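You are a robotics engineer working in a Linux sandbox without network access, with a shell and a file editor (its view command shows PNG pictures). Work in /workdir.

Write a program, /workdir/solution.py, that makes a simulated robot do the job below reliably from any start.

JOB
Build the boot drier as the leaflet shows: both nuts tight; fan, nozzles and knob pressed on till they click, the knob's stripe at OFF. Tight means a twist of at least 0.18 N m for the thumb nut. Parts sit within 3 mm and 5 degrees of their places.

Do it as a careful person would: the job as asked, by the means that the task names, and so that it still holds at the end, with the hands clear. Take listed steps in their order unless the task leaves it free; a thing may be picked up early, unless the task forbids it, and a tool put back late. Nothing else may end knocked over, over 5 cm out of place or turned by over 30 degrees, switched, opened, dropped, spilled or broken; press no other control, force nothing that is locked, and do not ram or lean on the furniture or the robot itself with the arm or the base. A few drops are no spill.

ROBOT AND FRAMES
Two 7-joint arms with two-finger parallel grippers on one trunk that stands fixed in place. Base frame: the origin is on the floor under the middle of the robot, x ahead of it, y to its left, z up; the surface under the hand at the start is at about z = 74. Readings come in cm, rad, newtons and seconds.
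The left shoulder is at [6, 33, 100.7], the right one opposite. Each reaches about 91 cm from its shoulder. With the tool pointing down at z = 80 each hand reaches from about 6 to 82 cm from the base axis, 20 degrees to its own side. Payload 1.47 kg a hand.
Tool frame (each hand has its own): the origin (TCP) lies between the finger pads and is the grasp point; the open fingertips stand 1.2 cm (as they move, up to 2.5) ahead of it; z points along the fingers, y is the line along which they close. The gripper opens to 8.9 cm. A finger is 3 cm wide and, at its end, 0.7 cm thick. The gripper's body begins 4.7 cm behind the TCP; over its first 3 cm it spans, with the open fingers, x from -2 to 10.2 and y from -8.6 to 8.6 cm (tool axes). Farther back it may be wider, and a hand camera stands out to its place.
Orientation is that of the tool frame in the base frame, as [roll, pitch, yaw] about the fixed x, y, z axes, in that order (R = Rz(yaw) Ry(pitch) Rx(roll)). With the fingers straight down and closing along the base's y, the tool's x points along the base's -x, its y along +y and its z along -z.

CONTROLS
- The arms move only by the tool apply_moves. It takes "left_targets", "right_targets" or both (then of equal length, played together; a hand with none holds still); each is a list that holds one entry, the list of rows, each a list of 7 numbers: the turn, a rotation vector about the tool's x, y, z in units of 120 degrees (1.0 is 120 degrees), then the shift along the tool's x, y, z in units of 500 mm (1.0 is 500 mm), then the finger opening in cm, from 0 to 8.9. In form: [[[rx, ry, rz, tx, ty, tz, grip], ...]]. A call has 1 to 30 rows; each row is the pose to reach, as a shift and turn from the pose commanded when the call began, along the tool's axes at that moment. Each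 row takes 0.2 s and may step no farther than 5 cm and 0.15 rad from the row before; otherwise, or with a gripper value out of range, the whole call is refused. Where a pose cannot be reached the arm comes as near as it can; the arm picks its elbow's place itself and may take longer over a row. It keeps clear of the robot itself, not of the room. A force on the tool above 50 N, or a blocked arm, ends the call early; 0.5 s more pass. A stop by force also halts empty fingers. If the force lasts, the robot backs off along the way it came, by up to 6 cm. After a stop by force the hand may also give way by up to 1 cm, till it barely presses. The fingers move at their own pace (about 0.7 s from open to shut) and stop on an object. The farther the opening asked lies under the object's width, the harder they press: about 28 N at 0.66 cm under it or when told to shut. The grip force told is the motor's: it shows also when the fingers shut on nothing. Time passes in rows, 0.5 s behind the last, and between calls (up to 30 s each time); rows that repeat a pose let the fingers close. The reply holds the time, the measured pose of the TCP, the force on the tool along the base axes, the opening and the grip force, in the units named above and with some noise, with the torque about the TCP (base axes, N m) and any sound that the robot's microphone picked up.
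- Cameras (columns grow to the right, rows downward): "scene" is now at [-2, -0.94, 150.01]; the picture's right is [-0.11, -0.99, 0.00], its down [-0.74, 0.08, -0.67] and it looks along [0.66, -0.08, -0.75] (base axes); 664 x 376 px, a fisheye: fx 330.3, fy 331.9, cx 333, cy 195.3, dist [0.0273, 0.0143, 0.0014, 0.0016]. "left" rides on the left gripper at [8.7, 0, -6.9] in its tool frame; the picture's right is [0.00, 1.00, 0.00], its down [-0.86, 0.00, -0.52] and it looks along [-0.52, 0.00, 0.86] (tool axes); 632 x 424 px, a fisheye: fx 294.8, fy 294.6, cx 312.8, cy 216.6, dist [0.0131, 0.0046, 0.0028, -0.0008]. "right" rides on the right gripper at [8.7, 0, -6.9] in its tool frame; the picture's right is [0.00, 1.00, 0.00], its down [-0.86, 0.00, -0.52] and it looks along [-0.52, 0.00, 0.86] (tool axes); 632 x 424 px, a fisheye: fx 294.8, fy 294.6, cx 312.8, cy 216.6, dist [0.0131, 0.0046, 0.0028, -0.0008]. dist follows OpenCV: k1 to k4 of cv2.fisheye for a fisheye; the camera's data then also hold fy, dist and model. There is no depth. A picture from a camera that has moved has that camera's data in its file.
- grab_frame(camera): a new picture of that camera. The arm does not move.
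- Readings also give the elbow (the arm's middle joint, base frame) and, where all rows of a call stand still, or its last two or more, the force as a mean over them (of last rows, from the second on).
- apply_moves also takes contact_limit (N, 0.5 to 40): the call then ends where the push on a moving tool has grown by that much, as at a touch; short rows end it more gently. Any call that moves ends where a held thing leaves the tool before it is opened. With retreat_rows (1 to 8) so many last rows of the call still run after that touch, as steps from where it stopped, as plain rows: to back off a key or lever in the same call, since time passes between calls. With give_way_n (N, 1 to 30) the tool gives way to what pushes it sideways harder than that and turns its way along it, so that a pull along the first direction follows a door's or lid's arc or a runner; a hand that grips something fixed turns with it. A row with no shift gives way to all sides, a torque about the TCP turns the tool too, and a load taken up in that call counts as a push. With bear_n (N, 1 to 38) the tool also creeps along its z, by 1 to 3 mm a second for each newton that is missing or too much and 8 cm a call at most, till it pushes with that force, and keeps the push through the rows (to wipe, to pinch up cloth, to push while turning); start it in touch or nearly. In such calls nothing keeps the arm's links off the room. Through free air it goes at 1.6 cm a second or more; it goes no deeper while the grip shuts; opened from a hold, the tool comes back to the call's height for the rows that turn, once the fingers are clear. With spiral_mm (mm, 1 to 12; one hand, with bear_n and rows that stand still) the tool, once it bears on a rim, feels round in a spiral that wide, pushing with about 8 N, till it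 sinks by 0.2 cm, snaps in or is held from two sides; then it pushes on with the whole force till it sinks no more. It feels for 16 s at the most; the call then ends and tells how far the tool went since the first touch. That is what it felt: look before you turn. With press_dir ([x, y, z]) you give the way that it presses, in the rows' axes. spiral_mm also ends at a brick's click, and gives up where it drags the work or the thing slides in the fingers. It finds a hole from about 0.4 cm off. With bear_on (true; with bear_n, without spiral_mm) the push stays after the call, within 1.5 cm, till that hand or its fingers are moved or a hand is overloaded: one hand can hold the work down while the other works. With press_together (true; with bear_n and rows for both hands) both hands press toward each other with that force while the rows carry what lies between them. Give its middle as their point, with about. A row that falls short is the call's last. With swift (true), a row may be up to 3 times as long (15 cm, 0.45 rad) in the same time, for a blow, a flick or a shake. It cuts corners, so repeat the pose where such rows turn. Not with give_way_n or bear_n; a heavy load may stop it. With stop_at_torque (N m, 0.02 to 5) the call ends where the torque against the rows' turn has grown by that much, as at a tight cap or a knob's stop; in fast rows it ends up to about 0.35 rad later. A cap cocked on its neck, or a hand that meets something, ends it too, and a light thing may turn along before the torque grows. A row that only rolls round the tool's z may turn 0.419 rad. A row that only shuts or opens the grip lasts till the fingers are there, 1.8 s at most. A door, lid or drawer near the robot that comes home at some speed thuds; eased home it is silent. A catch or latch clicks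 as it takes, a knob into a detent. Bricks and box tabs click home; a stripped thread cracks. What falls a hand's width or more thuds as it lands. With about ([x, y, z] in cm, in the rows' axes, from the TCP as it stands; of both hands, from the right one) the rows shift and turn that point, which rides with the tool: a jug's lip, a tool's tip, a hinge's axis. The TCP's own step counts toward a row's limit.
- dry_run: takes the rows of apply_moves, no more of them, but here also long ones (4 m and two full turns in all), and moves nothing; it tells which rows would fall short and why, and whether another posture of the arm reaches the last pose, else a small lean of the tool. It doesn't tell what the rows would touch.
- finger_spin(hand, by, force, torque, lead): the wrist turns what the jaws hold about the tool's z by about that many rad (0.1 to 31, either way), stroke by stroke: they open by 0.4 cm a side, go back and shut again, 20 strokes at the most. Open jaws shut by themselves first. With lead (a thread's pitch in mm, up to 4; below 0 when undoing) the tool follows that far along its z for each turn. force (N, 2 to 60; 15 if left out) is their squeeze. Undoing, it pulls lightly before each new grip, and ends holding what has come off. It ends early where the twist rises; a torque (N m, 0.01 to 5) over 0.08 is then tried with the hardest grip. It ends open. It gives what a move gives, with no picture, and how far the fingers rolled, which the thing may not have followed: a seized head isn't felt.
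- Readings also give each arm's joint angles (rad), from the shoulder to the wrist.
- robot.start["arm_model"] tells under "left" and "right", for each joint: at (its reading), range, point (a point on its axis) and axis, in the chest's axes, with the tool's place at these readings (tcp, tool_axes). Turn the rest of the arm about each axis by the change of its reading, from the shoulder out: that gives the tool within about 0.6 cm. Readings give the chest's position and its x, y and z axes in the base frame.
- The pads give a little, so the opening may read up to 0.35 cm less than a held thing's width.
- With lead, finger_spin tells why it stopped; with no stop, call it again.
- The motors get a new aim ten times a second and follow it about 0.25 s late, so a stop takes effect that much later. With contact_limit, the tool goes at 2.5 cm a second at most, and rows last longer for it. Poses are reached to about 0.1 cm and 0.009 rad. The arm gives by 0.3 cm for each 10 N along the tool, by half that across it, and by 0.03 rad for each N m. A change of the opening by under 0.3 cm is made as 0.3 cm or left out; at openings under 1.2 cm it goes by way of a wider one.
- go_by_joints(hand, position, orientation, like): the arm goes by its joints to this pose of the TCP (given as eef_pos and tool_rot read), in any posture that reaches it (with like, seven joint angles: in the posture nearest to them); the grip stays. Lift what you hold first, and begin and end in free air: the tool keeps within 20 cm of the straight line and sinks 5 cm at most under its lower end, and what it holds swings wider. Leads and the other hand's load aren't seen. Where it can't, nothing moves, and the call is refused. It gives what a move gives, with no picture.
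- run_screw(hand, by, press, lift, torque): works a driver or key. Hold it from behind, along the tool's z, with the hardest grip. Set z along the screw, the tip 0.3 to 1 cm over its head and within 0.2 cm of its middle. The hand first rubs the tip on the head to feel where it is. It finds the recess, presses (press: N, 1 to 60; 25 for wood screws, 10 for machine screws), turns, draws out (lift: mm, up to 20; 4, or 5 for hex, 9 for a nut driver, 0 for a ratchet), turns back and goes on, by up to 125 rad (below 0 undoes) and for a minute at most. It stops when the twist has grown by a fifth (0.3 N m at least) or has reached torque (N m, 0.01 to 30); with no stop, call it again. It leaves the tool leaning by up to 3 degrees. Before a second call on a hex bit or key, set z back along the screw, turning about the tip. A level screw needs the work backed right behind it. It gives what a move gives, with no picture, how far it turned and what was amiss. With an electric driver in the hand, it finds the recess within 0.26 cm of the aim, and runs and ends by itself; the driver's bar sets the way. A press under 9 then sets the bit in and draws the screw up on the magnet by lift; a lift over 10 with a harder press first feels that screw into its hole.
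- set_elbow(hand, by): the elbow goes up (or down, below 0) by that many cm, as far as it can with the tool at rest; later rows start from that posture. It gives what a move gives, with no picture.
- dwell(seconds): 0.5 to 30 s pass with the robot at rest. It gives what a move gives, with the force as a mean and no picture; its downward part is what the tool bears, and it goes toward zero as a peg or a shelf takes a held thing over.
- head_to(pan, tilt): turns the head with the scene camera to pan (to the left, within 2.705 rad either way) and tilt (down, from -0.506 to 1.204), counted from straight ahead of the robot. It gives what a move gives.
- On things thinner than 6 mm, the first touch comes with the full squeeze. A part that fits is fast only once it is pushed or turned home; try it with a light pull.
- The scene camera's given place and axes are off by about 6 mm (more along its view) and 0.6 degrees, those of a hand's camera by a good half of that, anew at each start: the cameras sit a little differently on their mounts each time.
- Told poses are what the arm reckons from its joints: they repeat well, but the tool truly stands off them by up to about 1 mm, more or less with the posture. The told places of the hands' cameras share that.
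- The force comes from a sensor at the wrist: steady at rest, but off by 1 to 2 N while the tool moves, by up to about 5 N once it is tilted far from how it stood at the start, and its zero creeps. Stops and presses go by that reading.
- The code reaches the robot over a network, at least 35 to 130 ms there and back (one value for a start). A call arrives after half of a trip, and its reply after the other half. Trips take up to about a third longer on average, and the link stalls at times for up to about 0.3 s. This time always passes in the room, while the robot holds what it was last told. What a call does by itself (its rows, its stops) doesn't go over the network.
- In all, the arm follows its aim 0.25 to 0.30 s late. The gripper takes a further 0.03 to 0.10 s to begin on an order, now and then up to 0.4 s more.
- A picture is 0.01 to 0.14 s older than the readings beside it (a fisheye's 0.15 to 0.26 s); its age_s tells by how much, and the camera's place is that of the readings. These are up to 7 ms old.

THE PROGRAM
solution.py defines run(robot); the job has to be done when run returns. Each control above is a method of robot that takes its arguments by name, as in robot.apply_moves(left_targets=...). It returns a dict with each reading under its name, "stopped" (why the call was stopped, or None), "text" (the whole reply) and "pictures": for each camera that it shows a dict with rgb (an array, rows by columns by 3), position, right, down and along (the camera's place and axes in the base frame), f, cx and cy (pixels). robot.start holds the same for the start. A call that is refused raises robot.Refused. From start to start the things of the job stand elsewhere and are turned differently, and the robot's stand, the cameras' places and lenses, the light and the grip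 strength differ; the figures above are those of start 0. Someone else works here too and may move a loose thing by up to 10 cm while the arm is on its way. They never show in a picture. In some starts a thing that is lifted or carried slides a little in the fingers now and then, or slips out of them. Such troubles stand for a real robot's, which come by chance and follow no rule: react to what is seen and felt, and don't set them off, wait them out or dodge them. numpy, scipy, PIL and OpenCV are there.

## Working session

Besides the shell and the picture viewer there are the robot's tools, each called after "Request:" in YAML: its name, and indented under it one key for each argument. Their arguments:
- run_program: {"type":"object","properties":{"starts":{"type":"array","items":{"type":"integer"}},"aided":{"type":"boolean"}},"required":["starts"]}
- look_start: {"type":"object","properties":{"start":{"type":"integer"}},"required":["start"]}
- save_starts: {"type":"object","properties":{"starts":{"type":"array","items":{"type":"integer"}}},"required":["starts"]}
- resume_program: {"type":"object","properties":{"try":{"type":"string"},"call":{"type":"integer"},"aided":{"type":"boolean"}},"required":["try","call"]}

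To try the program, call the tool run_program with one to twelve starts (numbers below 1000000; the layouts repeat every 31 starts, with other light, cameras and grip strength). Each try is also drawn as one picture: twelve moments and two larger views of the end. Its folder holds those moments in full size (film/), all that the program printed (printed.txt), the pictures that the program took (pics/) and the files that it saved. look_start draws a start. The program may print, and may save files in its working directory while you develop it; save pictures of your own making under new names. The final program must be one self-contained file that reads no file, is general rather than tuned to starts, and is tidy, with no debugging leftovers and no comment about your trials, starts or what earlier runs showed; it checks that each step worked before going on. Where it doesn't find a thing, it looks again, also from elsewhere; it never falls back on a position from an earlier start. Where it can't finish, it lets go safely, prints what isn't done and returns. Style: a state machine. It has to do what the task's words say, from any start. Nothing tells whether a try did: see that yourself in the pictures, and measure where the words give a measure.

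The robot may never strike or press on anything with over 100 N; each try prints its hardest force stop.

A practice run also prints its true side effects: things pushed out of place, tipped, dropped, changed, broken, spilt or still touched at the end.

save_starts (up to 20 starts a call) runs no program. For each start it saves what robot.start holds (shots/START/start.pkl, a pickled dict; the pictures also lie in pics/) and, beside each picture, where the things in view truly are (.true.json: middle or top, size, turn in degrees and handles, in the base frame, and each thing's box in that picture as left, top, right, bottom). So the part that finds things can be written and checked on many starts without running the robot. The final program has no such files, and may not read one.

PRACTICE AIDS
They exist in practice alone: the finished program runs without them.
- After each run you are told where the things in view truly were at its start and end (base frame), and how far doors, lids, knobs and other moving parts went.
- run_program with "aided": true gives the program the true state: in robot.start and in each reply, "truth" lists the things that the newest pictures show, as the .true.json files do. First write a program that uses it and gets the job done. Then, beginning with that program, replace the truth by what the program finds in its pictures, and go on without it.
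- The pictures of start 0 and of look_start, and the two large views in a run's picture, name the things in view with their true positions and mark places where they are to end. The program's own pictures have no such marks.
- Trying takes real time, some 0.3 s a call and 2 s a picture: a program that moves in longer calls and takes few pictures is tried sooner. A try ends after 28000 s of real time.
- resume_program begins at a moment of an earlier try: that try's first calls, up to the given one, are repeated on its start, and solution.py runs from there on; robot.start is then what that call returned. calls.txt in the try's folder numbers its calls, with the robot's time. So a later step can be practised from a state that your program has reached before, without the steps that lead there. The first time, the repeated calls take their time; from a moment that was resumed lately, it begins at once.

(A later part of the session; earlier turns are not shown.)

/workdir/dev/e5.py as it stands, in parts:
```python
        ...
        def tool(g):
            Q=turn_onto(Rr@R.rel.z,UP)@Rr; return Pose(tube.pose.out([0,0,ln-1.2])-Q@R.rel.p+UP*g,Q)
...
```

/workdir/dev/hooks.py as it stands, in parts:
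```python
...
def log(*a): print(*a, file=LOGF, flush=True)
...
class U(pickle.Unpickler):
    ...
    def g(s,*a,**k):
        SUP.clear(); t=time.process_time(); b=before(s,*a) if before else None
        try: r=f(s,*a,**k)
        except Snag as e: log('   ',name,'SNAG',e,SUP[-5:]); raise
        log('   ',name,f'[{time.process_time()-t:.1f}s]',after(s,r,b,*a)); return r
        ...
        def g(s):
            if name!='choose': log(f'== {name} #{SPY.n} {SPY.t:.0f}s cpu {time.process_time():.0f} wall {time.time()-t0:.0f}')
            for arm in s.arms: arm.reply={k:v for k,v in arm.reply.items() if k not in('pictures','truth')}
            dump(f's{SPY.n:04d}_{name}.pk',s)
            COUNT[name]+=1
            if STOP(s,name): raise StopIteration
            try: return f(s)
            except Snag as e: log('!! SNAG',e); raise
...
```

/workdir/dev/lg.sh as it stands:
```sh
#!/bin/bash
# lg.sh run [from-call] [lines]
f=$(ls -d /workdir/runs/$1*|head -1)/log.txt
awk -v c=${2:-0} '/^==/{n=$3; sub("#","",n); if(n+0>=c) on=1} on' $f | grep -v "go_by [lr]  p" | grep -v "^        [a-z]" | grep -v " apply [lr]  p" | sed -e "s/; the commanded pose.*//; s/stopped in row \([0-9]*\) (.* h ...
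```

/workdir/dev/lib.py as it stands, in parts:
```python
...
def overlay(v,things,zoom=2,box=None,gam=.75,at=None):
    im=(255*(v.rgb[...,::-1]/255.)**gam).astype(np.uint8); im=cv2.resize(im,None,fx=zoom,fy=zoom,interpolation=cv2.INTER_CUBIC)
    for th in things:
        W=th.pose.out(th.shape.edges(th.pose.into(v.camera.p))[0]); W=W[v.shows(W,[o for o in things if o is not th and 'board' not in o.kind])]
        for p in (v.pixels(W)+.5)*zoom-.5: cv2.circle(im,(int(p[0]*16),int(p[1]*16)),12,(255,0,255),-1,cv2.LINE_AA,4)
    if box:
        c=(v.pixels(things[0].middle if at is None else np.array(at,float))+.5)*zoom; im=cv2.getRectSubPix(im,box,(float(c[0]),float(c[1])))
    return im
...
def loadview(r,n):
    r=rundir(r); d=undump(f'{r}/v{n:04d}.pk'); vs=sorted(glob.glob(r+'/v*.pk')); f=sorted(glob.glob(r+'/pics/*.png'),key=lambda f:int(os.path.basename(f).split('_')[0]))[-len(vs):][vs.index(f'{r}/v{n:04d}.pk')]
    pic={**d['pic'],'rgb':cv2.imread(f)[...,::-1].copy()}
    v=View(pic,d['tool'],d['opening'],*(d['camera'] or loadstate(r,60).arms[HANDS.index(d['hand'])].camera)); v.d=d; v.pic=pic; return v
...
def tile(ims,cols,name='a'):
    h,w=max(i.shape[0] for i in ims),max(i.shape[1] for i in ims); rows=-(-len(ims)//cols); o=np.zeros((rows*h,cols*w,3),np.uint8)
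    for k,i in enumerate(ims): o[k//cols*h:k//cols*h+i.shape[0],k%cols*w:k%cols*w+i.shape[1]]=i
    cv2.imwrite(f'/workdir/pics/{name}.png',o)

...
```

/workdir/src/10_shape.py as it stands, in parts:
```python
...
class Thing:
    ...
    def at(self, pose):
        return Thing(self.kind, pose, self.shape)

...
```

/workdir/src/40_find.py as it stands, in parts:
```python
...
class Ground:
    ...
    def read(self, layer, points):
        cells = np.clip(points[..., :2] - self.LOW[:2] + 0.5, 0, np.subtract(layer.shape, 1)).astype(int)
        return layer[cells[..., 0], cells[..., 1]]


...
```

```bash
cd /workdir; grep -n "^==" runs/016_start9/log.txt | awk '{printf "%s%s:%s ", $2,$3,$4}' | cut -c1-2500; echo; cat dev/lg.sh | tail -1 | cut -c1-80; dev/lg.sh 016_start9 325 95
```

```text
survey#0:0s inspect#26:35s pick#31:72s carry#37:84s insert#44:95s release#47:101s verify#50:105s inspect#51:105s inspect#56:113s pick#60:120s carry#66:133s insert#73:144s release#74:150s verify#76:153s pick#77:153s carry#83:164s insert#89:173s release#90:179s verify#92:182s inspect#93:182s sight#98:190s pick#100:195s carry#106:206s insert#112:216s release#113:220s verify#115:223s inspect#116:223s inspect#121:231s pick#125:239s carry#131:256s insert#138:268s release#139:271s verify#141:274s tighten#142:274s pick#150:432s carry#157:446s insert#163:455s release#164:457s verify#166:459s tighten#167:459s inspect#177:622s pick#183:630s carry#189:641s insert#196:651s release#198:661s verify#200:663s inspect#201:663s inspect#206:672s pick#210:678s carry#217:692s insert#223:699s release#224:704s verify#226:707s pick#227:707s carry#234:719s insert#241:735s carry#246:757s insert#251:763s release#252:768s verify#254:771s inspect#255:771s inspect#261:780s pick#265:790s carry#272:806s insert#279:818s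 release#281:825s verify#283:828s pick#284:828s carry#291:840s insert#298:854s release#299:859s verify#301:861s inspect#302:861s inspect#309:873s inspect#313:879s inspect#317:884s pick#321:891s carry#327:907s insert#334:916s release#336:921s verify#338:923s pick#339:923s carry#345:937s insert#351:946s release#353:952s verify#355:954s pick#356:954s carry#364:972s insert#372:985s release#374:990s verify#376:993s pick#377:993s carry#384:1012s set_down#388:1018s release#389:1020s inspect#391:1023s pick#396:1030s carry#402:1044s insert#408:1056s release#417:1086s verify#420:1090s finish#421:1090s 

awk -v c=${2:-0} '/^==/{n=$3; sub("#","",n); if(n+0>=c) on=1} on' $f | grep -v "
== carry #327 907s
 #330 911s apply r {cl8} p[51.35 -3.43 96.96] F[-0.3 -0.5 0.8] w3.46 
 refit_load [0.7s] sup 0.64 best 0.65 shift [ 0.01 0.01 -0.04] turn [-0.02 0.01 -0. ] nozzle [51.37 -3.43 95.34] tilt 0.3 yaw -150.9 | err [ 0.17 -0.03 0.04] T 0 yaw -76.0
 confirm [0.2s] True sup [0.63, 0.63] moved [ 0.15 0.02 -0.02] covered base [53.28 1.57 78.23] tilt 0.0 yaw -91.0 | err [ 0.19 -0.03] T 0 yaw -91.0
 refit_seat [0.2s] sup [0.63, 0.63, 0.7] goal [51.45 -3.43 89.03] moved [ 0.1 -0.01 -0.02]
 #332 914s apply r {cl6} p[51.46 -3.4 95.22] F[-0.8 -0.5 0.8] w3.46 
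 refit_load [0.7s] sup 0.64 best 0.64 shift [ 0.01 0. -0.01] turn [-0.01 -0.05 -0. ] nozzle [51.49 -3.39 93.61] tilt 0.3 yaw -150.9 | err [ 0.19 -0.09 0.01] T 0 yaw -76.0
 confirm [0.2s] True sup [0.62, 0.62] moved [-0.01 -0.01 -0.01] covered base [53.28 1.56 78.24] tilt 0.0 yaw -91.0 | err [ 0.18 -0.04] T 0 yaw -91.0
 refit_seat [0.2s] sup [0.62, 0.62, 0.69] goal [51.46 -3.44 89.04] moved [ 0.01 -0. 0. ]
 #334 916s apply r {cl6} p[51.43 -3.42 94.6 ] F[-0.5 -0.8 0.5] w3.46 
== insert #334 916s
 #335 917s apply r {cl3} p[51.49 -3.36 94.09] F[-0.2 -0.7 1.8] w3.46 TOUCH6
 height [0.0s] 1.04
 height [0.0s] 1.04
 #336 921s apply r {'bear_n': 25, 'spiral_mm': 3.5} p[51.55 -3.34 93.16] F[-0.7 -1. 1.4] w3.46 {'went': [0.03, 0.01, -0.83], 'heard': 'snap'} it sank and bears again, or is held from two sides
== release #336 921s
== verify #338 923s
 confirm [0.2s] True sup [0.63, 0.63] moved [-0. 0.03 -0.01] covered base [53.27 1.59 78.24] tilt 0.0 yaw -91.0 | err [ 0.18 -0.01] T 0 yaw -91.0
 seen_height [0.4s] 0.08 sup [0.63, 0.63, 0.64, 0.66, 0.66, 0.3] nozzle [51.48 -3.38 91.44] tilt 0.0 yaw -91.0 | err [ 0.18 0.02 -0.06] T 0 yaw -76.0
 build_in [2.8s] nozzle right tool tilt 15/15 from [ 41.02 -25.07 74.9 ] to [59.88 -3.53 94.04] SEAT width 3.6 open 4.8 holdcost 0.0 hold p [0.32 0. 3.98]
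== pick #339 923s
 confirm [0.1s] True sup [0.77, 0.77] moved [-0.07 0.02 0. ] nozzle [ 40.96 -25.06 77.3 ] tilt 0.1 yaw -47.4 | err [-0.04 -0.06 0. ] T 0 yaw -90.0
 #343 934s apply r {cl6} p[ 41.16 -25.29 78.91] F[-0.4 -0.6 0.6] w4.75 
 #345 937s apply r {cl15} p[ 41.22 -25.26 81.97] F[-0.2 -0.6 0.2] w3.46 
== carry #345 937s
 #347 942s apply r {cl8} p[ 59.63 -3.74 101.88] F[-0.5 -0.9 0.3] w3.46 
 refit_load [0.4s] sup 0.53 best 0.6 shift [ 0. -0.01 0.01] turn [ 0. -0.13 0. ] nozzle [ 59.85 -3.51 100.25] tilt 0.2 yaw -135.9 | err [ 0.05 -0.01 0.05] T 0 yaw -179.0
 confirm [0.1s] True sup [0.62, 0.62] moved [ 0.01 0.02 -0.01] covered base [53.28 1.61 78.24] tilt 0.0 yaw -90.9 | err [0.18 0.01] T 0 yaw -91.0
 refit_seat [0.2s] sup [0.62, 0.62, 0.6] goal [59.81 -3.53 94.04] moved [-0.07 -0.01 0. ]
 #349 944s apply r {cl6} p[ 59.56 -3.78 100.19] F[-0.3 -0.3 0.3] w3.46 
 refit_load [0.7s] sup 0.53 best 0.54 shift [ 0. -0. -0.01] turn [-0. -0.03 -0. ] nozzle [59.79 -3.54 98.57] tilt 0.2 yaw -135.8 | err [ 0.09 -0.04 -0.03] T 0 yaw -179.0
 confirm [0.2s] True sup [0.63, 0.63] moved [-0.02 -0.03 -0.01] covered base [53.26 1.58 78.24] tilt 0.0 yaw -90.8 | err [ 0.16 -0.02] T 0 yaw -91.0
 refit_seat [0.3s] sup [0.63, 0.63, 0.63] goal [59.84 -3.52 94.04] moved [ 0.03 0.01 -0. ]
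 #351 946s apply r {cl6} p[59.6 -3.77 99.64] F[ 0.1 -0.7 0.4] w3.46 
== insert #351 946s
 #352 948s apply r {cl3} p[59.67 -3.74 99.06] F[-0.3 -0.7 1.2] w3.46 TOUCH7
 height [0.0s] 1.00
 height [0.0s] 1.00
 #353 952s apply r {'bear_n': 25, 'spiral_mm': 3.5} p[59.84 -3.73 98.13] F[-0.7 -1. 1.4] w3.46 {'went': [0.17, 0.01, -0.85], 'heard': 'snap'} it sank and bears again, or is held from two sides
== release #353 952s
== verify #355 954s
 confirm [0.2s] True sup [0.66, 0.66] moved [-0. 0.05 -0.02] covered base [53.25 1.63 78.23] tilt 0.0 yaw -90.9 | err [0.15 0.03] T 0 yaw -91.0
 seen_height [0.2s] 0.25 sup [0.66, 0.66, 0.75, 0.74, 0.74, 0.74] nozzle [59.87 -3.48 96.44] tilt 0.0 yaw -90.9 | err [ 0.17 0.02 -0.06] T 0 yaw -179.0
 build_in [1.3s] nozzle left tool tilt 0/90 from [ 39.4 -12.15 76.7 ] to [60.03 6.52 94.04] SEAT width 3.6 open 4.8 holdcost 0.0 hold p [1.22 0. 2.8 ]
== pick #356 954s
 #360 966s apply l {cl8} p[ 38.42 -14.79 83.39] F[0.5 0.9 0.6] w4.79 
 confirm [0.1s] True sup [0.74, 0.74] moved [-0.08 -0.06 -0.01] nozzle [ 38.46 -14.45 76.69] tilt 89.9 yaw 70.1 | err [-0.04 -0.15 -0.01] T 88 yaw -12.0
 #362 969s apply l {cl6} p[ 38.38 -14.81 77.91] F[0.4 0.2 0.6] w4.79 
 #364 972s apply l {cl15} p[ 38.35 -14.79 80.91] F[0.5 0.7 0.2] w3.46 
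== carry #364 972s
 #368 981s apply l {cl8} p[ 60.4 7.7 100.57] F[-0.3 0.7 0.1] w3.46 
 refit_load [0.9s] sup 0.55 best 0.63 shift [-0.05 -0.02 0.02] turn [0. 0.17 0.03] nozzle [ 60.06 6.52 100.16] tilt 0.2 yaw 74.1 | err [-0.04 0.02 0.06] T 1 yaw 60.0
 confirm [0.1s] True sup [0.56, 0.56] moved [-0.12 -0.06 0. ] covered base [53.13 1.57 78.25] tilt 0.0 yaw -91.0 | err [ 0.03 -0.03] T 0 yaw -91.0
 refit_seat [0.2s] sup [0.56, 0.56, 0.62] goal [59.9 6.46 94.05] moved [-0.13 -0.06 0.02]
 #370 983s apply l {cl6} p[60.21 7.65 98.94] F[0. 0.6 0.4] w3.46 
 refit_load [0.5s] sup 0.59 best 0.65 shift [-0.02 -0.01 0.01] turn [0. 0.14 0.03] nozzle [59.88 6.46 98.51] tilt 0.3 yaw 74.1 | err [-0.02 -0.04 0.01] T 1 yaw 60.0
 confirm [0.1s] True sup [0.61, 0.61] moved [-0.01 -0.02 -0. ] covered base [53.12 1.56 78.25] tilt 0.0 yaw -90.9 | err [ 0.02 -0.04] T 0 yaw -91.0
 refit_seat [0.1s] sup [0.61, 0.61, 0.67] goal [59.92 6.45 94.05] moved [ 0.02 -0.02 -0. ]
 #372 985s apply l {cl6} p[60.2 7.67 98.42] F[0.1 0.5 0.1] w3.46 
== insert #372 985s
 #373 987s apply l {cl3} p[60.3 7.61 97.87] F[0. 0.5 1.4] w3.46 TOUCH7
 height [0.0s] 0.98
 height [0.0s] 0.98
 #374 990s apply l {'bear_n': 25, 'spiral_mm': 3.5} p[60.36 7.73 96.96] F[-0.3 1.4 2.4] w3.43 {'went': [0.07, 0.1, -0.82], 'heard': 'snap'} it sank and bears again, or is held from two sides
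== release #374 990s
== verify #376 993s
 confirm [0.2s] True sup [0.56, 0.56] moved [-0.05 0.01 0. ] covered base [53.07 1.56 78.25] tilt 0.0 yaw -91.0 | err [-0.03 -0.04] T 0 yaw -91.0
 seen_height [0.3s] 0.10 sup [0.56, 0.56, 0.73, 0.73, 0.73, 0.36] nozzle [59.86 6.44 96.45] tilt 0.0 yaw -91.0 | err [-0.04 -0.06 -0.05] T 2 yaw 59.0
 build_in [4.7s] nozzle right tool tilt 0/0 from [ 52. -29.63 76.7 ] to [ 44.73 -26.23 76.7 ] spot tilt 90 width 4.8 open 6.0 holdcost 0.9 hold p [1.19 0. 2.4 ]
== pick #377 993s
 confirm [0.1s] True sup [0.71, 0.71] moved [-0.01 -0.06 -0. ] nozzle [ 51.97 -27.29 76.7 ] tilt 90.1 yaw 90.8 | err [ 0.07 -0.09 -0. ] T 90 yaw 1.0
 #382 1008s apply r {cl6} p[ 51.97 -27.27 77.87] F[-0.1 -0.5 0.7] w5.97 
 #384 1012s apply r {cl15} p[ 51.98 -27.27 80.92] F[-0.1 -0.7 0.4] w4.79 
== carry #384 1012s
 refit_load [0.7s] sup 0.61 best 0.64 shift [-0.03 -0.02 0.02] turn [-0.02 0. 0.02] nozzle [ 47.07 -26.99 79.95] tilt 90.0 yaw 160.5 | err [ 0.07 -0.09 -0.05] T 90 yaw -104.0
 #388 1018s apply r {cl6} p[ 46.98 -27.06 78.73] F[-0.4 -0.4 0.2] w4.79 
== set_down #388 1018s
 #389 1020s apply r {cl3} p[ 46.97 -27.03 77.86] F[-0.1 -0.6 0.6] w4.79 TOUCH8
== release #389 1020s
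== inspect #391 1023s
 find_again [1.6s] True moved [-0.16 -0.43 0.03] nozzle [ 46.83 -27.43 76.7 ] tilt 90.0 yaw 69.3 | err [ 0.03 -0.03 -0. ] T 90 yaw -109.0
 build_in [0.5s] nozzle right tool tilt 30/60 from [ 44.56 -26.64 76.7 ] to [51.46 6.59 89.05] SEAT width 3.6 open 4.8 holdcost 0.6 hold p [1.88 0. 3.89]
== pick #396 1030s
 confirm [0.1s] True sup [0.55, 0.55] moved [ 0.06 -0.01 -0.01] nozzle [ 46.9 -27.44 76.69] tilt 89.9 yaw 161.0 | err [ 0.1 -0.04 -0.01] T 90 yaw -109.0
 #400 1040s apply r {cl6} p[ 48.31 -27.91 78.61] F[ 0. -0.3 0.7] w4.79 
 #402 1044s apply r {cl15} p[ 48.31 -27.92 81.55] F[-0.2 -0.5 0.1] w3.46 
== carry #402 1044s
 #404 1052s apply r {cl8} p[49.66 6.09 96.76] F[-0.3 -1. 0. ] w3.46 
 refit_load [0.5s] sup 0.5 best 0.74 shift [0.07 0.02 0.15] turn [0.01 6.63 0.01] nozzle [51.67 6.6 95.25] tilt 6.8 yaw -165.8 | err [0.17 0. 0.05] T 0 yaw -152.0
 confirm [0.1s] True sup [0.63, 0.63] moved [ 0.13 -0.05 0.01] covered base [53.21 1.51 78.26] tilt 0.0 yaw -90.6 | err [ 0.11 -0.09] T 0 yaw -91.0
 refit_seat [0.1s] sup [0.63, 0.63, 0.77] goal [51.59 6.56 89.06] moved [ 0.13 -0.03 0.01]
 #406 1054s apply r {cl6} p[49.81 6.04 95.29] F[-0.3 -0.7 -0.4] w3.46 
 refit_load [0.5s] sup 0.72 best 0.74 shift [-0.01 0.01 0.01] turn [0. 0.02 0. ] nozzle [51.63 6.51 93.53] tilt 0.2 yaw -165.5 | err [ 0.13 -0.09 0.03] T 7 yaw -151.0
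 confirm [0.1s] True sup [0.56, 0.56] moved [0.01 0.04 0.01] covered base [53.22 1.56 78.26] tilt 0.0 yaw -90.7 | err [ 0.12 -0.04] T 0 yaw -91.0
 refit_seat [0.1s] sup [0.56, 0.56, 0.0] goal [51.58 6.58 89.06] moved [-0.01 0.02 -0. ]
```

View /workdir/runs/016_start9/film.png

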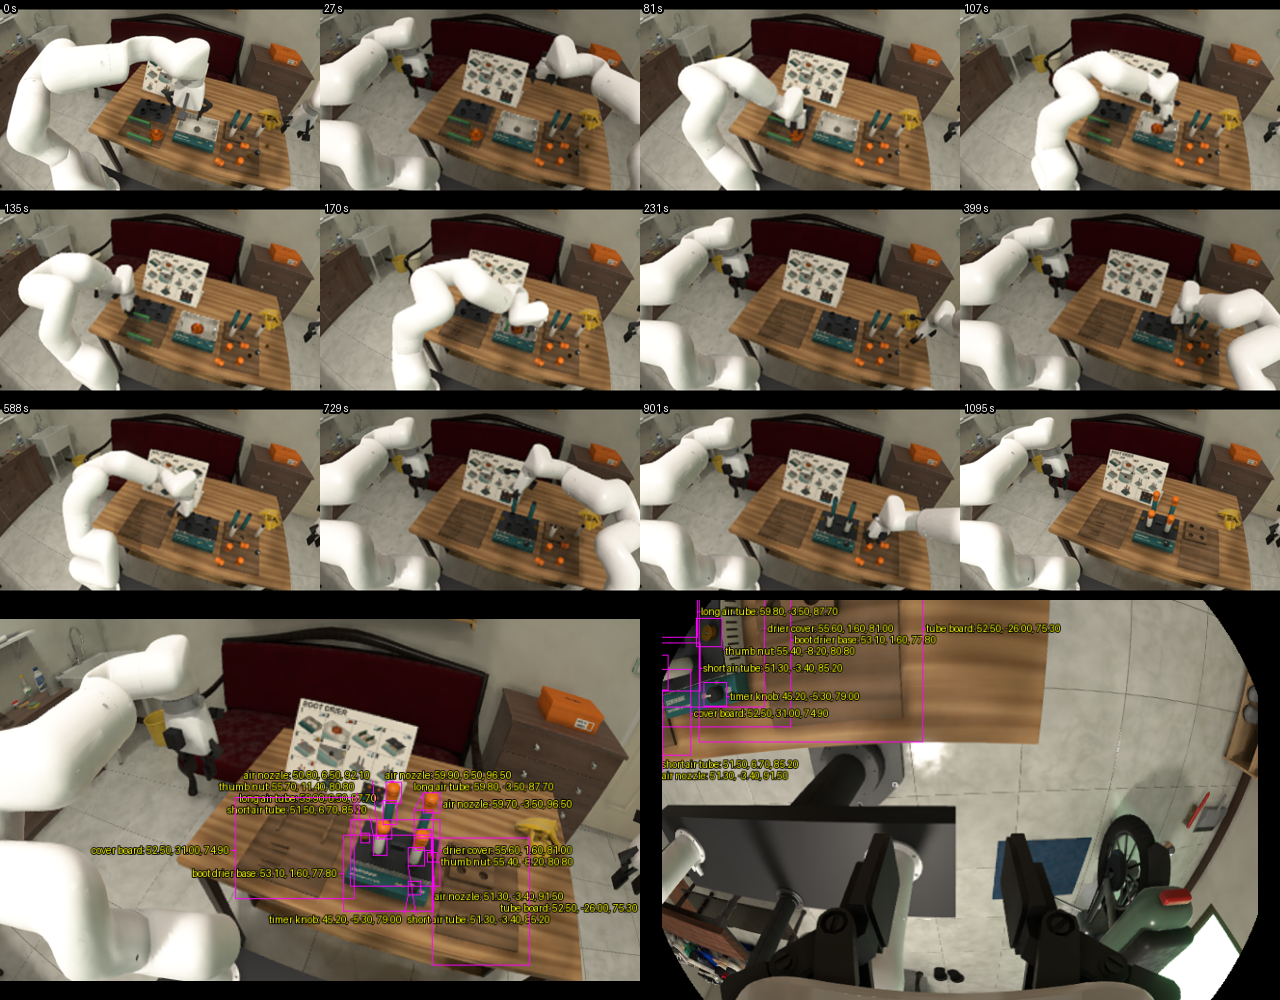

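```bash
cd /workdir && dev/lg.sh 016_start9 408 24; for s in 12 17 2 1 5; do echo "--- $s"; grep -E "refit_load|SNAG|REFUSED" runs/016_start$s/log.txt | awk '/SNAG|REFUSED/{print substr($0,1,260); next} {match($0,/turn \[[^]]*\]/); t=substr($0,RSTART+6,RLENGTH-7); n=split(t,a," "); m=0; for(i=1;i<=n;i++) if (a[i]>m||-a[i]>m) m=(a[i]>0?a[i]:-a[i]); if(m>1.5) print substr($0,1,230)}' | sed 's/  */ /g'; done
```

```text
== insert #408 1056s
 #409 1057s apply r {cl3} p[49.82 6.17 94.61] F[-0.1 -0.8 0.8] w3.46 TOUCH4
 height [0.0s] 1.40
 height [0.0s] 1.40
 #410 1074s apply r {'bear_n': 25, 'spiral_mm': 3.5} p[49.71 6.28 94.57] F[ 0.3 -1.3 8. ] w3.46 {'went': [-0.1, 0.07, -0.02]} 
 height [0.0s] 1.40
 #412 1078s apply r {'bear_n': 27} p[49.9 6.38 94.44] F[-0.7 -3.6 26.5] w3.46 
 #414 1082s apply r {'bear_n': 32} p[49.67 6.35 94.35] F[-1.5 -3.9 31.8] w3.46 
 #416 1085s apply r {'bear_n': 37} p[49.27 6.28 93.02] F[-4.6 -4.4 35.1] w3.46 
 height [0.0s] -0.19
== release #417 1086s
== verify #420 1090s
 confirm [0.2s] True sup [0.65, 0.65] moved [0.03 0.02 0.01] covered base [53.25 1.57 78.26] tilt 0.0 yaw -91.0 | err [ 0.15 -0.03] T 0 yaw -91.0
 seen_height [0.3s] -0.53 sup [0.65, 0.65, 0.33, 0.34, 0.35, 0.16] nozzle [51.64 6.6 91.46] tilt 0.0 yaw -91.0 | err [ 0.84 0.1 -0.64] T 19 yaw -152.0
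== finish #421 1090s
--- 12
 REFUSED go_by_joints {'hand': 'right', 'position': [53.97993173913591, -2.1446900564591367, 105.07961508733756], 'orientation': [3.1321530621652887, -1.307690981342084, 1.8263266547582635], 'like': [0.15107631448214986, 0.33366208373869766, -0.0009668905
 REFUSED go_by_joints {'hand': 'right', 'position': [53.97993173913591, -2.1446900564591367, 105.07961508733756], 'orientation': [3.1321530621652887, -1.307690981342084, 1.8263266547582635], 'like': [0.15107631448214986, 0.33366208373869766, -0.0009668905
 REFUSED go_by_joints {'hand': 'right', 'position': [56.33513554055858, -0.6304195873011664, 107.07961508733756], 'orientation': [3.1321530621652887, -1.307690981342084, 1.8263266547582635], 'like': [0.16385154608470767, 0.39477627485615807, 0.00765516139
!! SNAG the right arm is refused every way
 refit_load [0.4s] sup 0.56 best 0.71 shift [-0.06 0.05 0.19] turn [0.01 6.69 0.01] nozzle [ 55.87 11.06 100.06] tilt 6.4 yaw 74.3 | err [-0.03 -0.04 0.06] true tilt 1 yaw 115.0
!! SNAG the nozzle isn't in its place
--- 17
 refit_load [0.5s] sup 0.76 best 0.77 shift [-0.02 0. 0.04] turn [-0.01 0.33 -2.13] knob [ 50.05 -15.44 82.51] tilt 0.6 yaw -85.1 | err [-0.05 0.06 0.01] true tilt 0 yaw -89.0
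 REFUSED go_by_joints {'hand': 'right', 'position': [61.84051699320153, -15.098554354317098, 105.09156323568544], 'orientation': [3.127175274313979, -1.304746629354735, 1.6432635603280217], 'like': [-0.1041270259505308, 0.4351693613380495, 0.0006837388258
 REFUSED go_by_joints {'hand': 'right', 'position': [61.84051699320153, -15.098554354317098, 105.09156323568544], 'orientation': [3.127175274313979, -1.304746629354735, 1.6432635603280217], 'like': [-0.1041270259505308, 0.4351693613380495, 0.0006837388258
 REFUSED go_by_joints {'hand': 'right', 'position': [64.50664516070682, -14.243124290293977, 107.09156323568544], 'orientation': [3.127175274313979, -1.304746629354735, 1.6432635603280217], 'like': [-0.09305483159313856, 0.5042363937844714, 0.009719471828
!! SNAG the right arm is refused every way
 refit_load [0.4s] sup 0.48 best 0.71 shift [-0.17 0.01 0.25] turn [0. 7.48 0. ] nozzle [64.15 -2.59 99.97] tilt 7.5 yaw -177.6 | err [ 0.05 0.21 -0.13] true tilt 0 yaw 166.0
--- 2
 REFUSED go_by_joints {'hand': 'right', 'position': [46.236485585032234, 2.081475529392251, 105.76308150951766], 'orientation': [3.1366071947628806, -1.0454214997944573, 1.7051411519139017], 'like': [0.37828148601941725, -0.01846695235973401, 0.0016581348
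 REFUSED go_by_joints {'hand': 'right', 'position': [46.236485585032234, 2.081475529392251, 105.76308150951766], 'orientation': [3.1366071947628806, -1.0454214997944573, 1.7051411519139017], 'like': [0.37828148601941725, -0.01846695235973401, 0.0016581348
 refit_load [0.6s] sup 0.55 best 0.73 shift [-0.03 0.03 0.22] turn [0.01 6.8 0.01] nozzle [ 45.95 4.17 100.11] tilt 6.6 yaw -82.7 | err [0.05 0.07 0.01] true tilt 0 yaw -93.0
 refit_seat SNAG the base isn't where it was [0.0, 0.0]
!! SNAG the base isn't where it was
--- 1
!! SNAG the left arm stopped: stopped (left hand): the held thing left the tool; the commanded pose is now the measured one
!! SNAG the right arm stopped: stopped (right hand): the held thing left the tool; the commanded pose is now the measured one
 refit_load [0.8s] sup 0.27 best 0.59 shift [-0.23 -0.02 -0.13] turn [-0.01 14.88 0. ] nut [52.98 6.2 84.99] tilt 14.8 yaw -128.7 | err [ 0.18 0.1 -0.31] true tilt 158 yaw -59.0
--- 5
```

```bash
cd /workdir && cat > /tmp/a.py <<'EOF'
exec(open('dev/lib.py').read())
ims=[]
for r,n in (('016_start9',405),('016_start9',348),('016_start9',331)):
    v=loadview(r,n); l=v.d['load']; h=l.at(v.tool@l.pose)
    ims.append(overlay(v,[h],zoom=3,box=(520,480),gam=.9))
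    ims.append(overlay(v,[],zoom=3,box=(520,480),gam=.9,at=h.middle))
tile([ims[0],ims[2],ims[4],ims[1],ims[3],ims[5]],3)
EOF
python3 /tmp/a.py; dev/lg.sh 016_start1 135 200 | grep -v confirm | cut -c1-200 | head -70
```

```text
== pick #137 287s
 #141 299s apply l {cl8} p[47.99 30.36 85.59] F[ 0. -0.6 -1.1] w2.55 
 #143 302s apply l {cl6} p[46.62 25.76 82.87] F[ 0.2 -0.2 -1.1] w2.55 
 #145 305s apply l {cl15} p[46.61 25.74 85.83] F[ 0.4 -0.3 -1.6] w1.4 
== carry #145 305s
 #149 314s apply l {cl8} p[54.16 -9.39 87.12] F[-0.1 0.9 0. ] w1.4 
 refit_load [1.0s] sup 0.78 best 0.78 shift [-0.08 -0.02 0.02] turn [-0.08 -0.01 -0.12] filter [55.15 -9.28 84.31] tilt 0.1 yaw -83.1 | err [-0.15 -0.08 0.01] T 0 yaw 97.0
 refit_seat [0.3s] sup [0.59, 0.59] goal [54.88 -9.36 74.83] moved [-0.23 -0.14 -0.07]
 #151 318s apply l {cl6} p[53.91 -9.47 85.39] F[-0.1 1. -0.3] w1.4 
 refit_load [1.1s] sup 0.77 best 0.77 shift [-0.01 0. 0.01] turn [-0.02 -0.04 -0.02] filter [54.91 -9.35 82.58] tilt 0.1 yaw -83.1 | err [-0.09 -0.05 -0.02] T 0 yaw 97.0
 refit_seat [0.4s] sup [0.51, 0.51] goal [54.91 -9.35 74.85] moved [0.03 0. 0.01]
 #153 320s apply l {cl6} p[53.91 -9.46 84.76] F[-0.2 0.8 0. ] w1.4 
== insert #153 320s
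 #154 327s apply l {cl7} p[53.99 -9.51 79.95] F[-0.7 1.7 4.5] w1.4 
 height [0.0s] 0.06
 height [0.0s] 0.06
== release #154 327s
== verify #156 330s
 seen_height [0.6s] 0.06 sup [0.53, 0.53, 0.51, 0.51, 0.5, 0.49] filter [54.81 -9.33 77.1 ] tilt 0.1 yaw 96.7 | err [-0.29 -0.03 -0. ] T 0 yaw 97.0
== inspect #157 330s
 find_again [3.7s] True moved [-0.16 -0.03 -0. ] cover [64.94 27.04 77.15] tilt 0.0 yaw 95.1 | err [ 0.04 -0.06 0.05] T 0 yaw -85.0
 build_in [0.3s] cover left tool tilt 0/0 from [64.94 27.04 75.7 ] to [54.09 -3.17 79.57] SEAT width 1.3 open 2.5 holdcost 0.0 hold p [ 0. -0. 3.29]
== sight #162 339s
== pick #164 345s
 #168 354s apply l {cl6} p[64.93 27.04 78.95] F[0.2 0.6 0.1] w2.44 
 #170 357s apply l {cl15} p[64.84 27.01 81.96] F[ 0.4 1. -2.2] w1.4 
== carry #170 357s
 refit_load [2.7s] sup 0.6 best 0.6 shift [ 0.01 -0.04 0.02] turn [-0.09 0.09 -0.01] cover [54.26 -3.31 85.49] tilt 0.4 yaw -83.0 | err [-0.14 -0.11 -0.11] T 0 yaw -83.0
 #174 364s apply l {cl6} p[54.25 -3.27 85.71] F[ 0.1 0.7 -2.2] w1.4 
 refit_load [2.5s] sup 0.6 best 0.6 shift [ 0. -0.01 -0. ] turn [-0.03 0.04 0.01] cover [54.26 -3.25 83.84] tilt 0.4 yaw -83.0 | err [-0.14 -0.05 -0.06] T 0 yaw -83.0
 #176 368s apply l {cl6} p[54.23 -3.25 85.07] F[ 0.1 0.8 -2.1] w1.4 
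== insert #176 368s
 #177 372s apply l {cl4} p[54.27 -3.25 82.85] F[ 0. 0.6 -2.1] w1.4 TOUCH18
 height [0.0s] -0.01
 height [0.0s] -0.01
== release #177 372s
== verify #179 375s
== inspect #180 375s
 #183 383s apply r {cl8} p[ 67.52 -45.67 85.47] F[ 0.1 -0.3 -0.3] w8.88 
 #187 390s apply r {cl8} p[ 69.54 -42.4 86.16] F[ 0.5 -0.6 -0.3] w8.88 
 find_again [2.1s] True moved [-0.16 -0.27 0. ] nut [ 69.26 -42.73 75.65] tilt 0.0 yaw 130.2 | err [-0.04 -0.03 0.05] T 0 yaw -90.0
== inspect #188 390s
 find_again [1.8s] True moved [-0.17 -0.21 -0. ] nut [ 48.57 -30.94 75.65] tilt 0.0 yaw 127.8 | err [-0.13 0.06 0.05] T 0 yaw 163.0
 build_in [2.4s] nut right tool tilt 0/0 from [ 48.57 -30.95 74.9 ] to [ 55.47 -12.98 80.71] SEAT width 2.54 open 3.7 holdcost 0.0 hold p [-0. 0. 3.04]
== pick #193 399s
 #197 411s apply r {cl6} p[ 48.76 -31.02 77.89] F[ 0.2 -0.4 -0.5] w3.75 
 #199 414s apply r {cl15} p[ 48.7 -31. 80.94] F[ 0.1 -0.6 -1.1] w2.55 
== carry #199 414s
!! SNAG the right arm stopped: stopped (right hand): the held thing left the tool
== recover #201 417s
 #203 420s apply r {cl10} p[ 55.3 -13.57 90. ] F[ 0. -0.6 -0.2] w1.2 
== survey #203 420s
 take_stock [39.9s] True
 slide [0.1s] NONE
== inspect #231 454s
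 #233 490s apply r {cl8} p[ 67.33 -45.77 85.53] F[ 0.5 -0.3 -0.3] w8.88 
 #237 497s apply r {cl8} p[ 69.41 -42.43 86.15] F[-0.4 -0.2 -0.1] w8.88 
 find_again [1.7s] True moved [ 0. -0.24 -0. ] nut [ 69.26 -42.74 75.65] tilt 0.0 yaw 36.6 | err [-0.04 -0.04 0.05] T 0 yaw -90.0
== inspect #238 497s
 #241 505s apply r {cl8} p[ 59.28 -15.71 85.06] F[ 0. 0. -0.4] w8.88 
 find_again [2.3s] True moved [ 0.1 -0.16 -0.52] nut [ 56.11 -17.74 74.75] tilt 0.0 yaw 32.3 | err [ 0.01 -0.34 -0.65] T 123 yaw 179.0
 build_in [3.8s] nut right tool tilt 0/0 from [ 69.26 -42.74 74.9 ] to [ 55.61 -12.75 80.75] SEAT width 2.54 open 3.7 holdcost 0.0 hold p [-0. 0. 3.04]
== pick #245 510s
 #249 524s apply r {cl8} p[ 69.28 -42.69 83.43] F[ 0. -0.3 -0.5] w3.75 
 #251 527s apply r {cl6} p[ 69.25 -42.64 77.99] F[-0.2 -0.4 -0.3] w3.75 
 #253 530s apply r {cl15} p[ 69.25 -42.61 81.01] F[ 0.3 -0.3 -0.8] w2.6 
== carry #253 530s
 #256 537s apply r {cl8} p[ 55.59 -12.72 87.23] F[ 0.2 -0.5 -0.8] w2.6 
 refit_load [0.8s] sup 0.77 best 0.78 shift [-0.03 0.02 0.01] turn [ 0.01 0.04 -0. ] nut [ 55.58 -12.75 84.86] tilt 0.1 yaw -128.2 | err [-0.02 0.05 -0.04] T 0 yaw -105.0
 refit_seat [0.2s] sup [0.59, 0.59] goal [ 55.55 -12.82 80.72] moved [-0.06 -0.07 -0.03]
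```

View /workdir/pics/a.png

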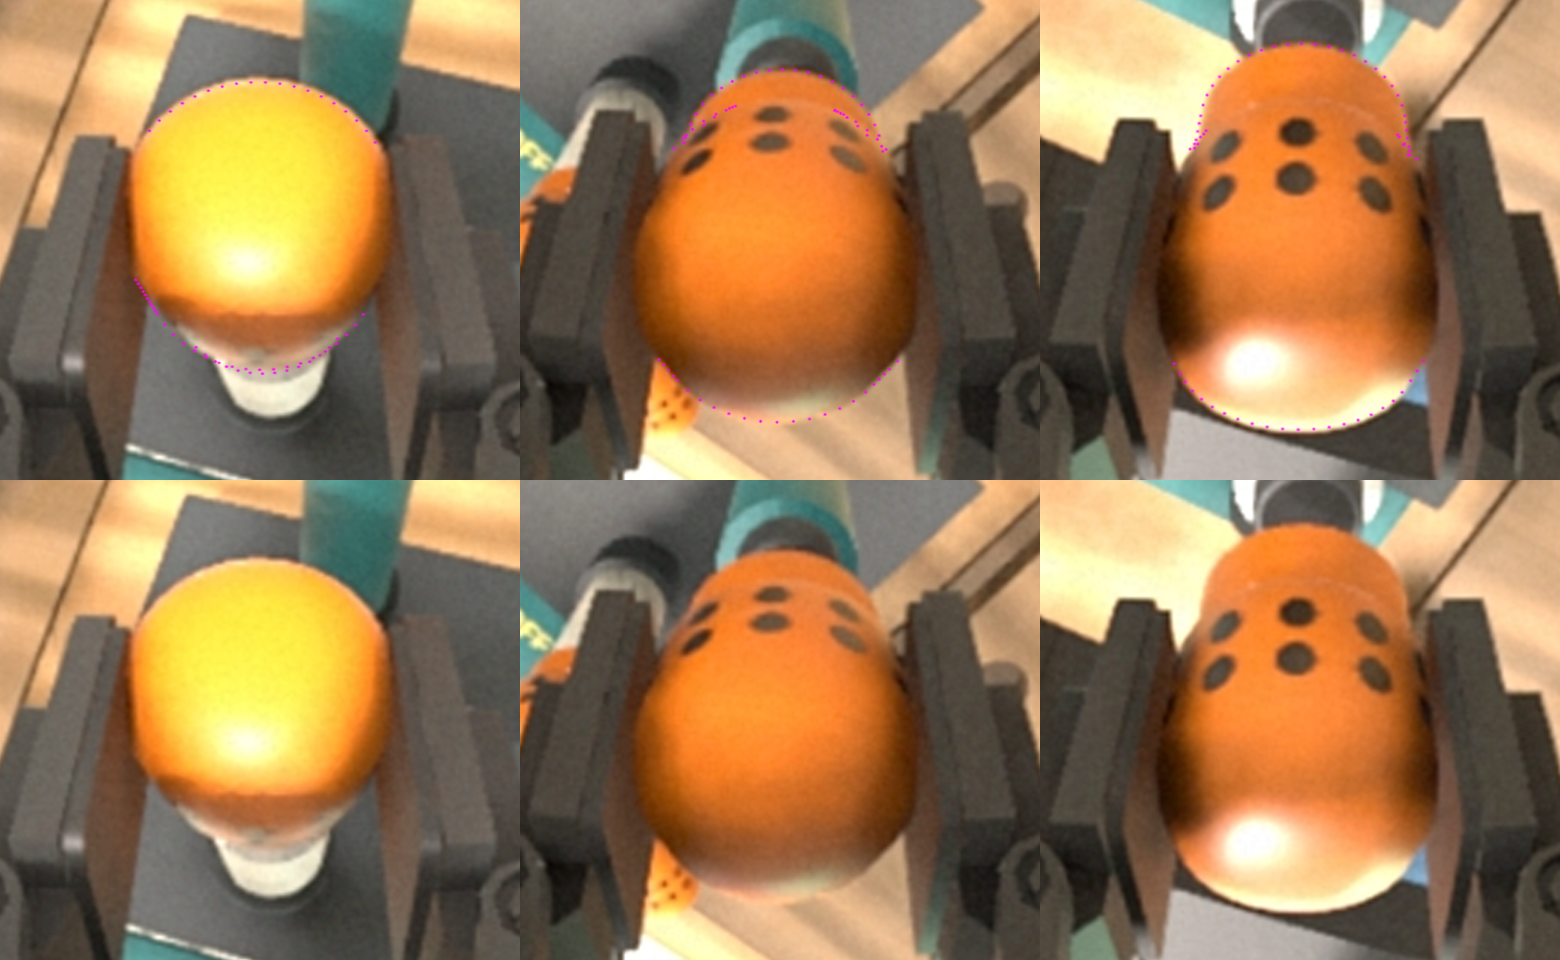

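```bash
cd /workdir && cat > dev/loads.py <<'EOF'
import re,sys,glob
for f in sorted(glob.glob(f'/workdir/runs/{sys.argv[1]}/log.txt')):
    call=0
    for l in open(f):
        m=re.search(r'#(\d+)',l)
        if m: call=m[1]
        if 'refit_load' in l and 'shift' in l:
            v=[[float(x) for x in g.split()] for g in re.findall(r'(?:shift|turn|err) \[([^]]*)\]',l)]
            if max(map(abs,v[0]))>.17 or max(map(abs,v[1]))>1.5 or (len(v)>2 and max(map(abs,v[2]))>.3): print(f.split('/')[-2],call,re.sub(r'\s+',' ',l)[19:200])
EOF
python3 dev/loads.py '01[46]_*'; grep -h REFUSED runs/016_start12/log.txt | head -1 | cut -c230-900; for s in 1 2 5 9 12 17; do grep -E "^==|knob" runs/016_start$s/log.txt | grep -E "refit_load|seen_height|find_again" | sed 's/  */ /g; s/.*knob/knob/' | cut -c1-130; grep -E "confirm.*covered base" runs/016_start$s/log.txt | sed -n 12p | sed 's/  */ /g; s/.*covered/covered/' ; done
```

```text
014_start17 468 sup 0.26 best 0.59 shift [ 0.15 -0.01 -0.6 ] turn [-0.03 6.81 -0.1 ] filter [ 61.19 -13.96 84.96] tilt 6.9 yaw 95.6 | err [-0.01 0.14 0.06] true tilt 7 yaw -85.0 
016_start1 291 sup 0.54 best 0.69 shift [-0.28 -0.04 0.24] turn [ 0.03 -0. -0.03] nozzle [53.84 20.92 79.68] tilt 90.1 yaw -140.7 | err [ 0.04 -0.18 -0.22] true tilt 91 yaw -139.0 
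016_start1 308 sup 0.27 best 0.59 shift [-0.23 -0.02 -0.13] turn [-0.01 14.88 0. ] nut [52.98 6.2 84.99] tilt 14.8 yaw -128.7 | err [ 0.18 0.1 -0.31] true tilt 158 yaw -59.0 
016_start1 310 sup 0.53 best 0.55 shift [ 0.01 -0.01 -0.01] turn [-0.01 -0.05 0. ] nut [53.12 6.48 83.14] tilt 0.1 yaw -128.8 | err [ 0.12 0.08 -0.36] true tilt 172 yaw -60.0 
016_start12 406 sup 0.56 best 0.71 shift [-0.06 0.05 0.19] turn [0.01 6.69 0.01] nozzle [ 55.87 11.06 100.06] tilt 6.4 yaw 74.3 | err [-0.03 -0.04 0.06] true tilt 1 yaw 115.0 
016_start17 197 sup 0.76 best 0.77 shift [-0.02 0. 0.04] turn [-0.01 0.33 -2.13] knob [ 50.05 -15.44 82.51] tilt 0.6 yaw -85.1 | err [-0.05 0.06 0.01] true tilt 0 yaw -89.0 
016_start17 416 sup 0.48 best 0.71 shift [-0.17 0.01 0.25] turn [0. 7.48 0. ] nozzle [64.15 -2.59 99.97] tilt 7.5 yaw -177.6 | err [ 0.05 0.21 -0.13] true tilt 0 yaw 166.0 
016_start2 365 sup 0.55 best 0.73 shift [-0.03 0.03 0.22] turn [0.01 6.8 0.01] nozzle [ 45.95 4.17 100.11] tilt 6.6 yaw -82.7 | err [0.05 0.07 0.01] true tilt 0 yaw -93.0 
016_start2 394 sup 0.72 best 0.74 shift [-0.11 0. 0.18] turn [0. 0.17 0. ] nozzle [44.78 12.29 95.34] tilt 0.2 yaw -98.0 | err [ 0.08 0.09 -0.16] true tilt 0 yaw 112.0 
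016_start9 192 sup 0.71 best 0.75 shift [-0.04 -0.03 0.05] turn [-0.01 0.35 -1.91] knob [45.19 -5.27 82.48] tilt 0.2 yaw -88.9 | err [ 0.09 -0.07 -0.02] true tilt 1 yaw -92.0 
016_start9 247 sup 0.43 best 0.51 shift [-0.13 -0.02 -0.04] turn [ 0.18 -1.76 0.05] long tube [59.97 6.29 92.66] tilt 1.9 yaw -105.7 | err [ 0.17 -0.01 -0.04] true tilt 3 yaw -20.0 
016_start9 404 sup 0.5 best 0.74 shift [0.07 0.02 0.15] turn [0.01 6.63 0.01] nozzle [51.67 6.6 95.25] tilt 6.8 yaw -165.8 | err [0.17 0. 0.05] true tilt 0 yaw -152.0 
3366208373869766, -0.0009668905294037234, 1.7875823694016808, 1.297582215880009, 1.5131304942016512, -2.1284653089292487]} it found no way there; nothing moved
covered base [56.54 -3.15 78.22] tilt 0.1 yaw 96.5 | err [-0.06 -0.16] true tilt 0 yaw 97.0
knob [ 43.32 -22.85 75.91] tilt 0.0 yaw -4.8 | err [0.02 0.05 0.01] true tilt 0 yaw -5.0
knob [42.03 18.06 82.46] tilt 0.2 yaw -174.0 | err [ 0.03 -0.04 -0.04] true tilt 0 yaw -173.0
knob [42.04 18.04 80.77] tilt 0.4 yaw -173.2 | err [ 0.04 -0.06 -0.03] true tilt 0 yaw -172.0
knob [42.08 18.07 78.93] tilt 0.0 yaw -172.9 | err [ 0.08 -0.03 -0.07] true tilt 0 yaw -172.0
covered base [49.97 11.25 78.22] tilt 0.1 yaw -172.9 | err [ 0.07 -0.05] true tilt 0 yaw -173.0
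knob [ 48.84 -31.29 75.91] tilt 0.0 yaw 148.3 | err [-0.06 0.11 0.01] true tilt 0 yaw 148.0
knob [45.89 -5.49 82.52] tilt 0.6 yaw -91.1 | err [-0.01 0.01 -0.08] true tilt 0 yaw -94.0
knob [45.73 -5.4 80.8 ] tilt 0.5 yaw -91.5 | err [-0.07 0.1 -0.1 ] true tilt 0 yaw -95.0
knob [45.83 -5.45 78.89] tilt 0.1 yaw -91.6 | err [ 0.03 -0.05 -0.11] true tilt 0 yaw -95.0
covered base [53.7 1.34 78.22] tilt 0.1 yaw -91.7 | err [ 0.01 -0.05] true tilt 0 yaw -92.0
knob [ 50.32 -36.34 75.91] tilt 0.0 yaw 23.9 | err [ 0.02 -0.04 0.01] true tilt 0 yaw 24.0
knob [45.19 -5.27 82.48] tilt 0.2 yaw -88.9 | err [ 0.09 -0.07 -0.02] true tilt 1 yaw -92.0
knob [45.38 -5.25 80.85] tilt 0.5 yaw -89.8 | err [ 0.08 -0.05 -0.05] true tilt 1 yaw -94.0
knob [45.42 -5.3 78.96] tilt 0.1 yaw -91.0 | err [ 0.22 0. -0.04] true tilt 0 yaw -96.0
covered base [53.23 1.6 78.25] tilt 0.1 yaw -91.0 | err [0.13 0. ] true tilt 0 yaw -91.0
knob [ 41.27 -36.22 75.01] tilt 0.0 yaw 62.6 | err [-0.03 -0.02 0.01] true tilt 0 yaw 64.0
knob [41.58 -0.78 82.52] tilt 0.3 yaw -91.1 | err [-0.02 0.02 0.02] true tilt 0 yaw -90.0
knob [41.58 -0.79 80.76] tilt 0.0 yaw -91.0 | err [-0.02 0.01 -0.04] true tilt 1 yaw -89.0
knob [41.54 -0.77 78.92] tilt 0.0 yaw -90.9 | err [ 0.04 0.03 -0.08] true tilt 0 yaw -89.0
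covered base [49.35 6.11 78.21] tilt 0.0 yaw -90.8 | err [0.05 0.01] true tilt 0 yaw -91.0
knob [ 61.29 -45.98 75.91] tilt 0.0 yaw -164.3 | err [0.09 0.12 0.01] true tilt 0 yaw -166.0
knob [ 50.05 -15.44 82.51] tilt 0.6 yaw -85.1 | err [-0.05 0.06 0.01] true tilt 0 yaw -89.0
knob [ 50.06 -15.31 80.83] tilt 0.4 yaw -85.7 | err [-0.04 0.09 -0.07] true tilt 0 yaw -90.0
knob [ 50.13 -15.36 78.94] tilt 0.1 yaw -86.7 | err [-0.07 0.04 -0.06] true tilt 0 yaw -91.0
covered base [57.38 -7.9 78.25] tilt 0.1 yaw -86.8 | err [-0.11 0.1 ] true tilt 0 yaw -87.0
```

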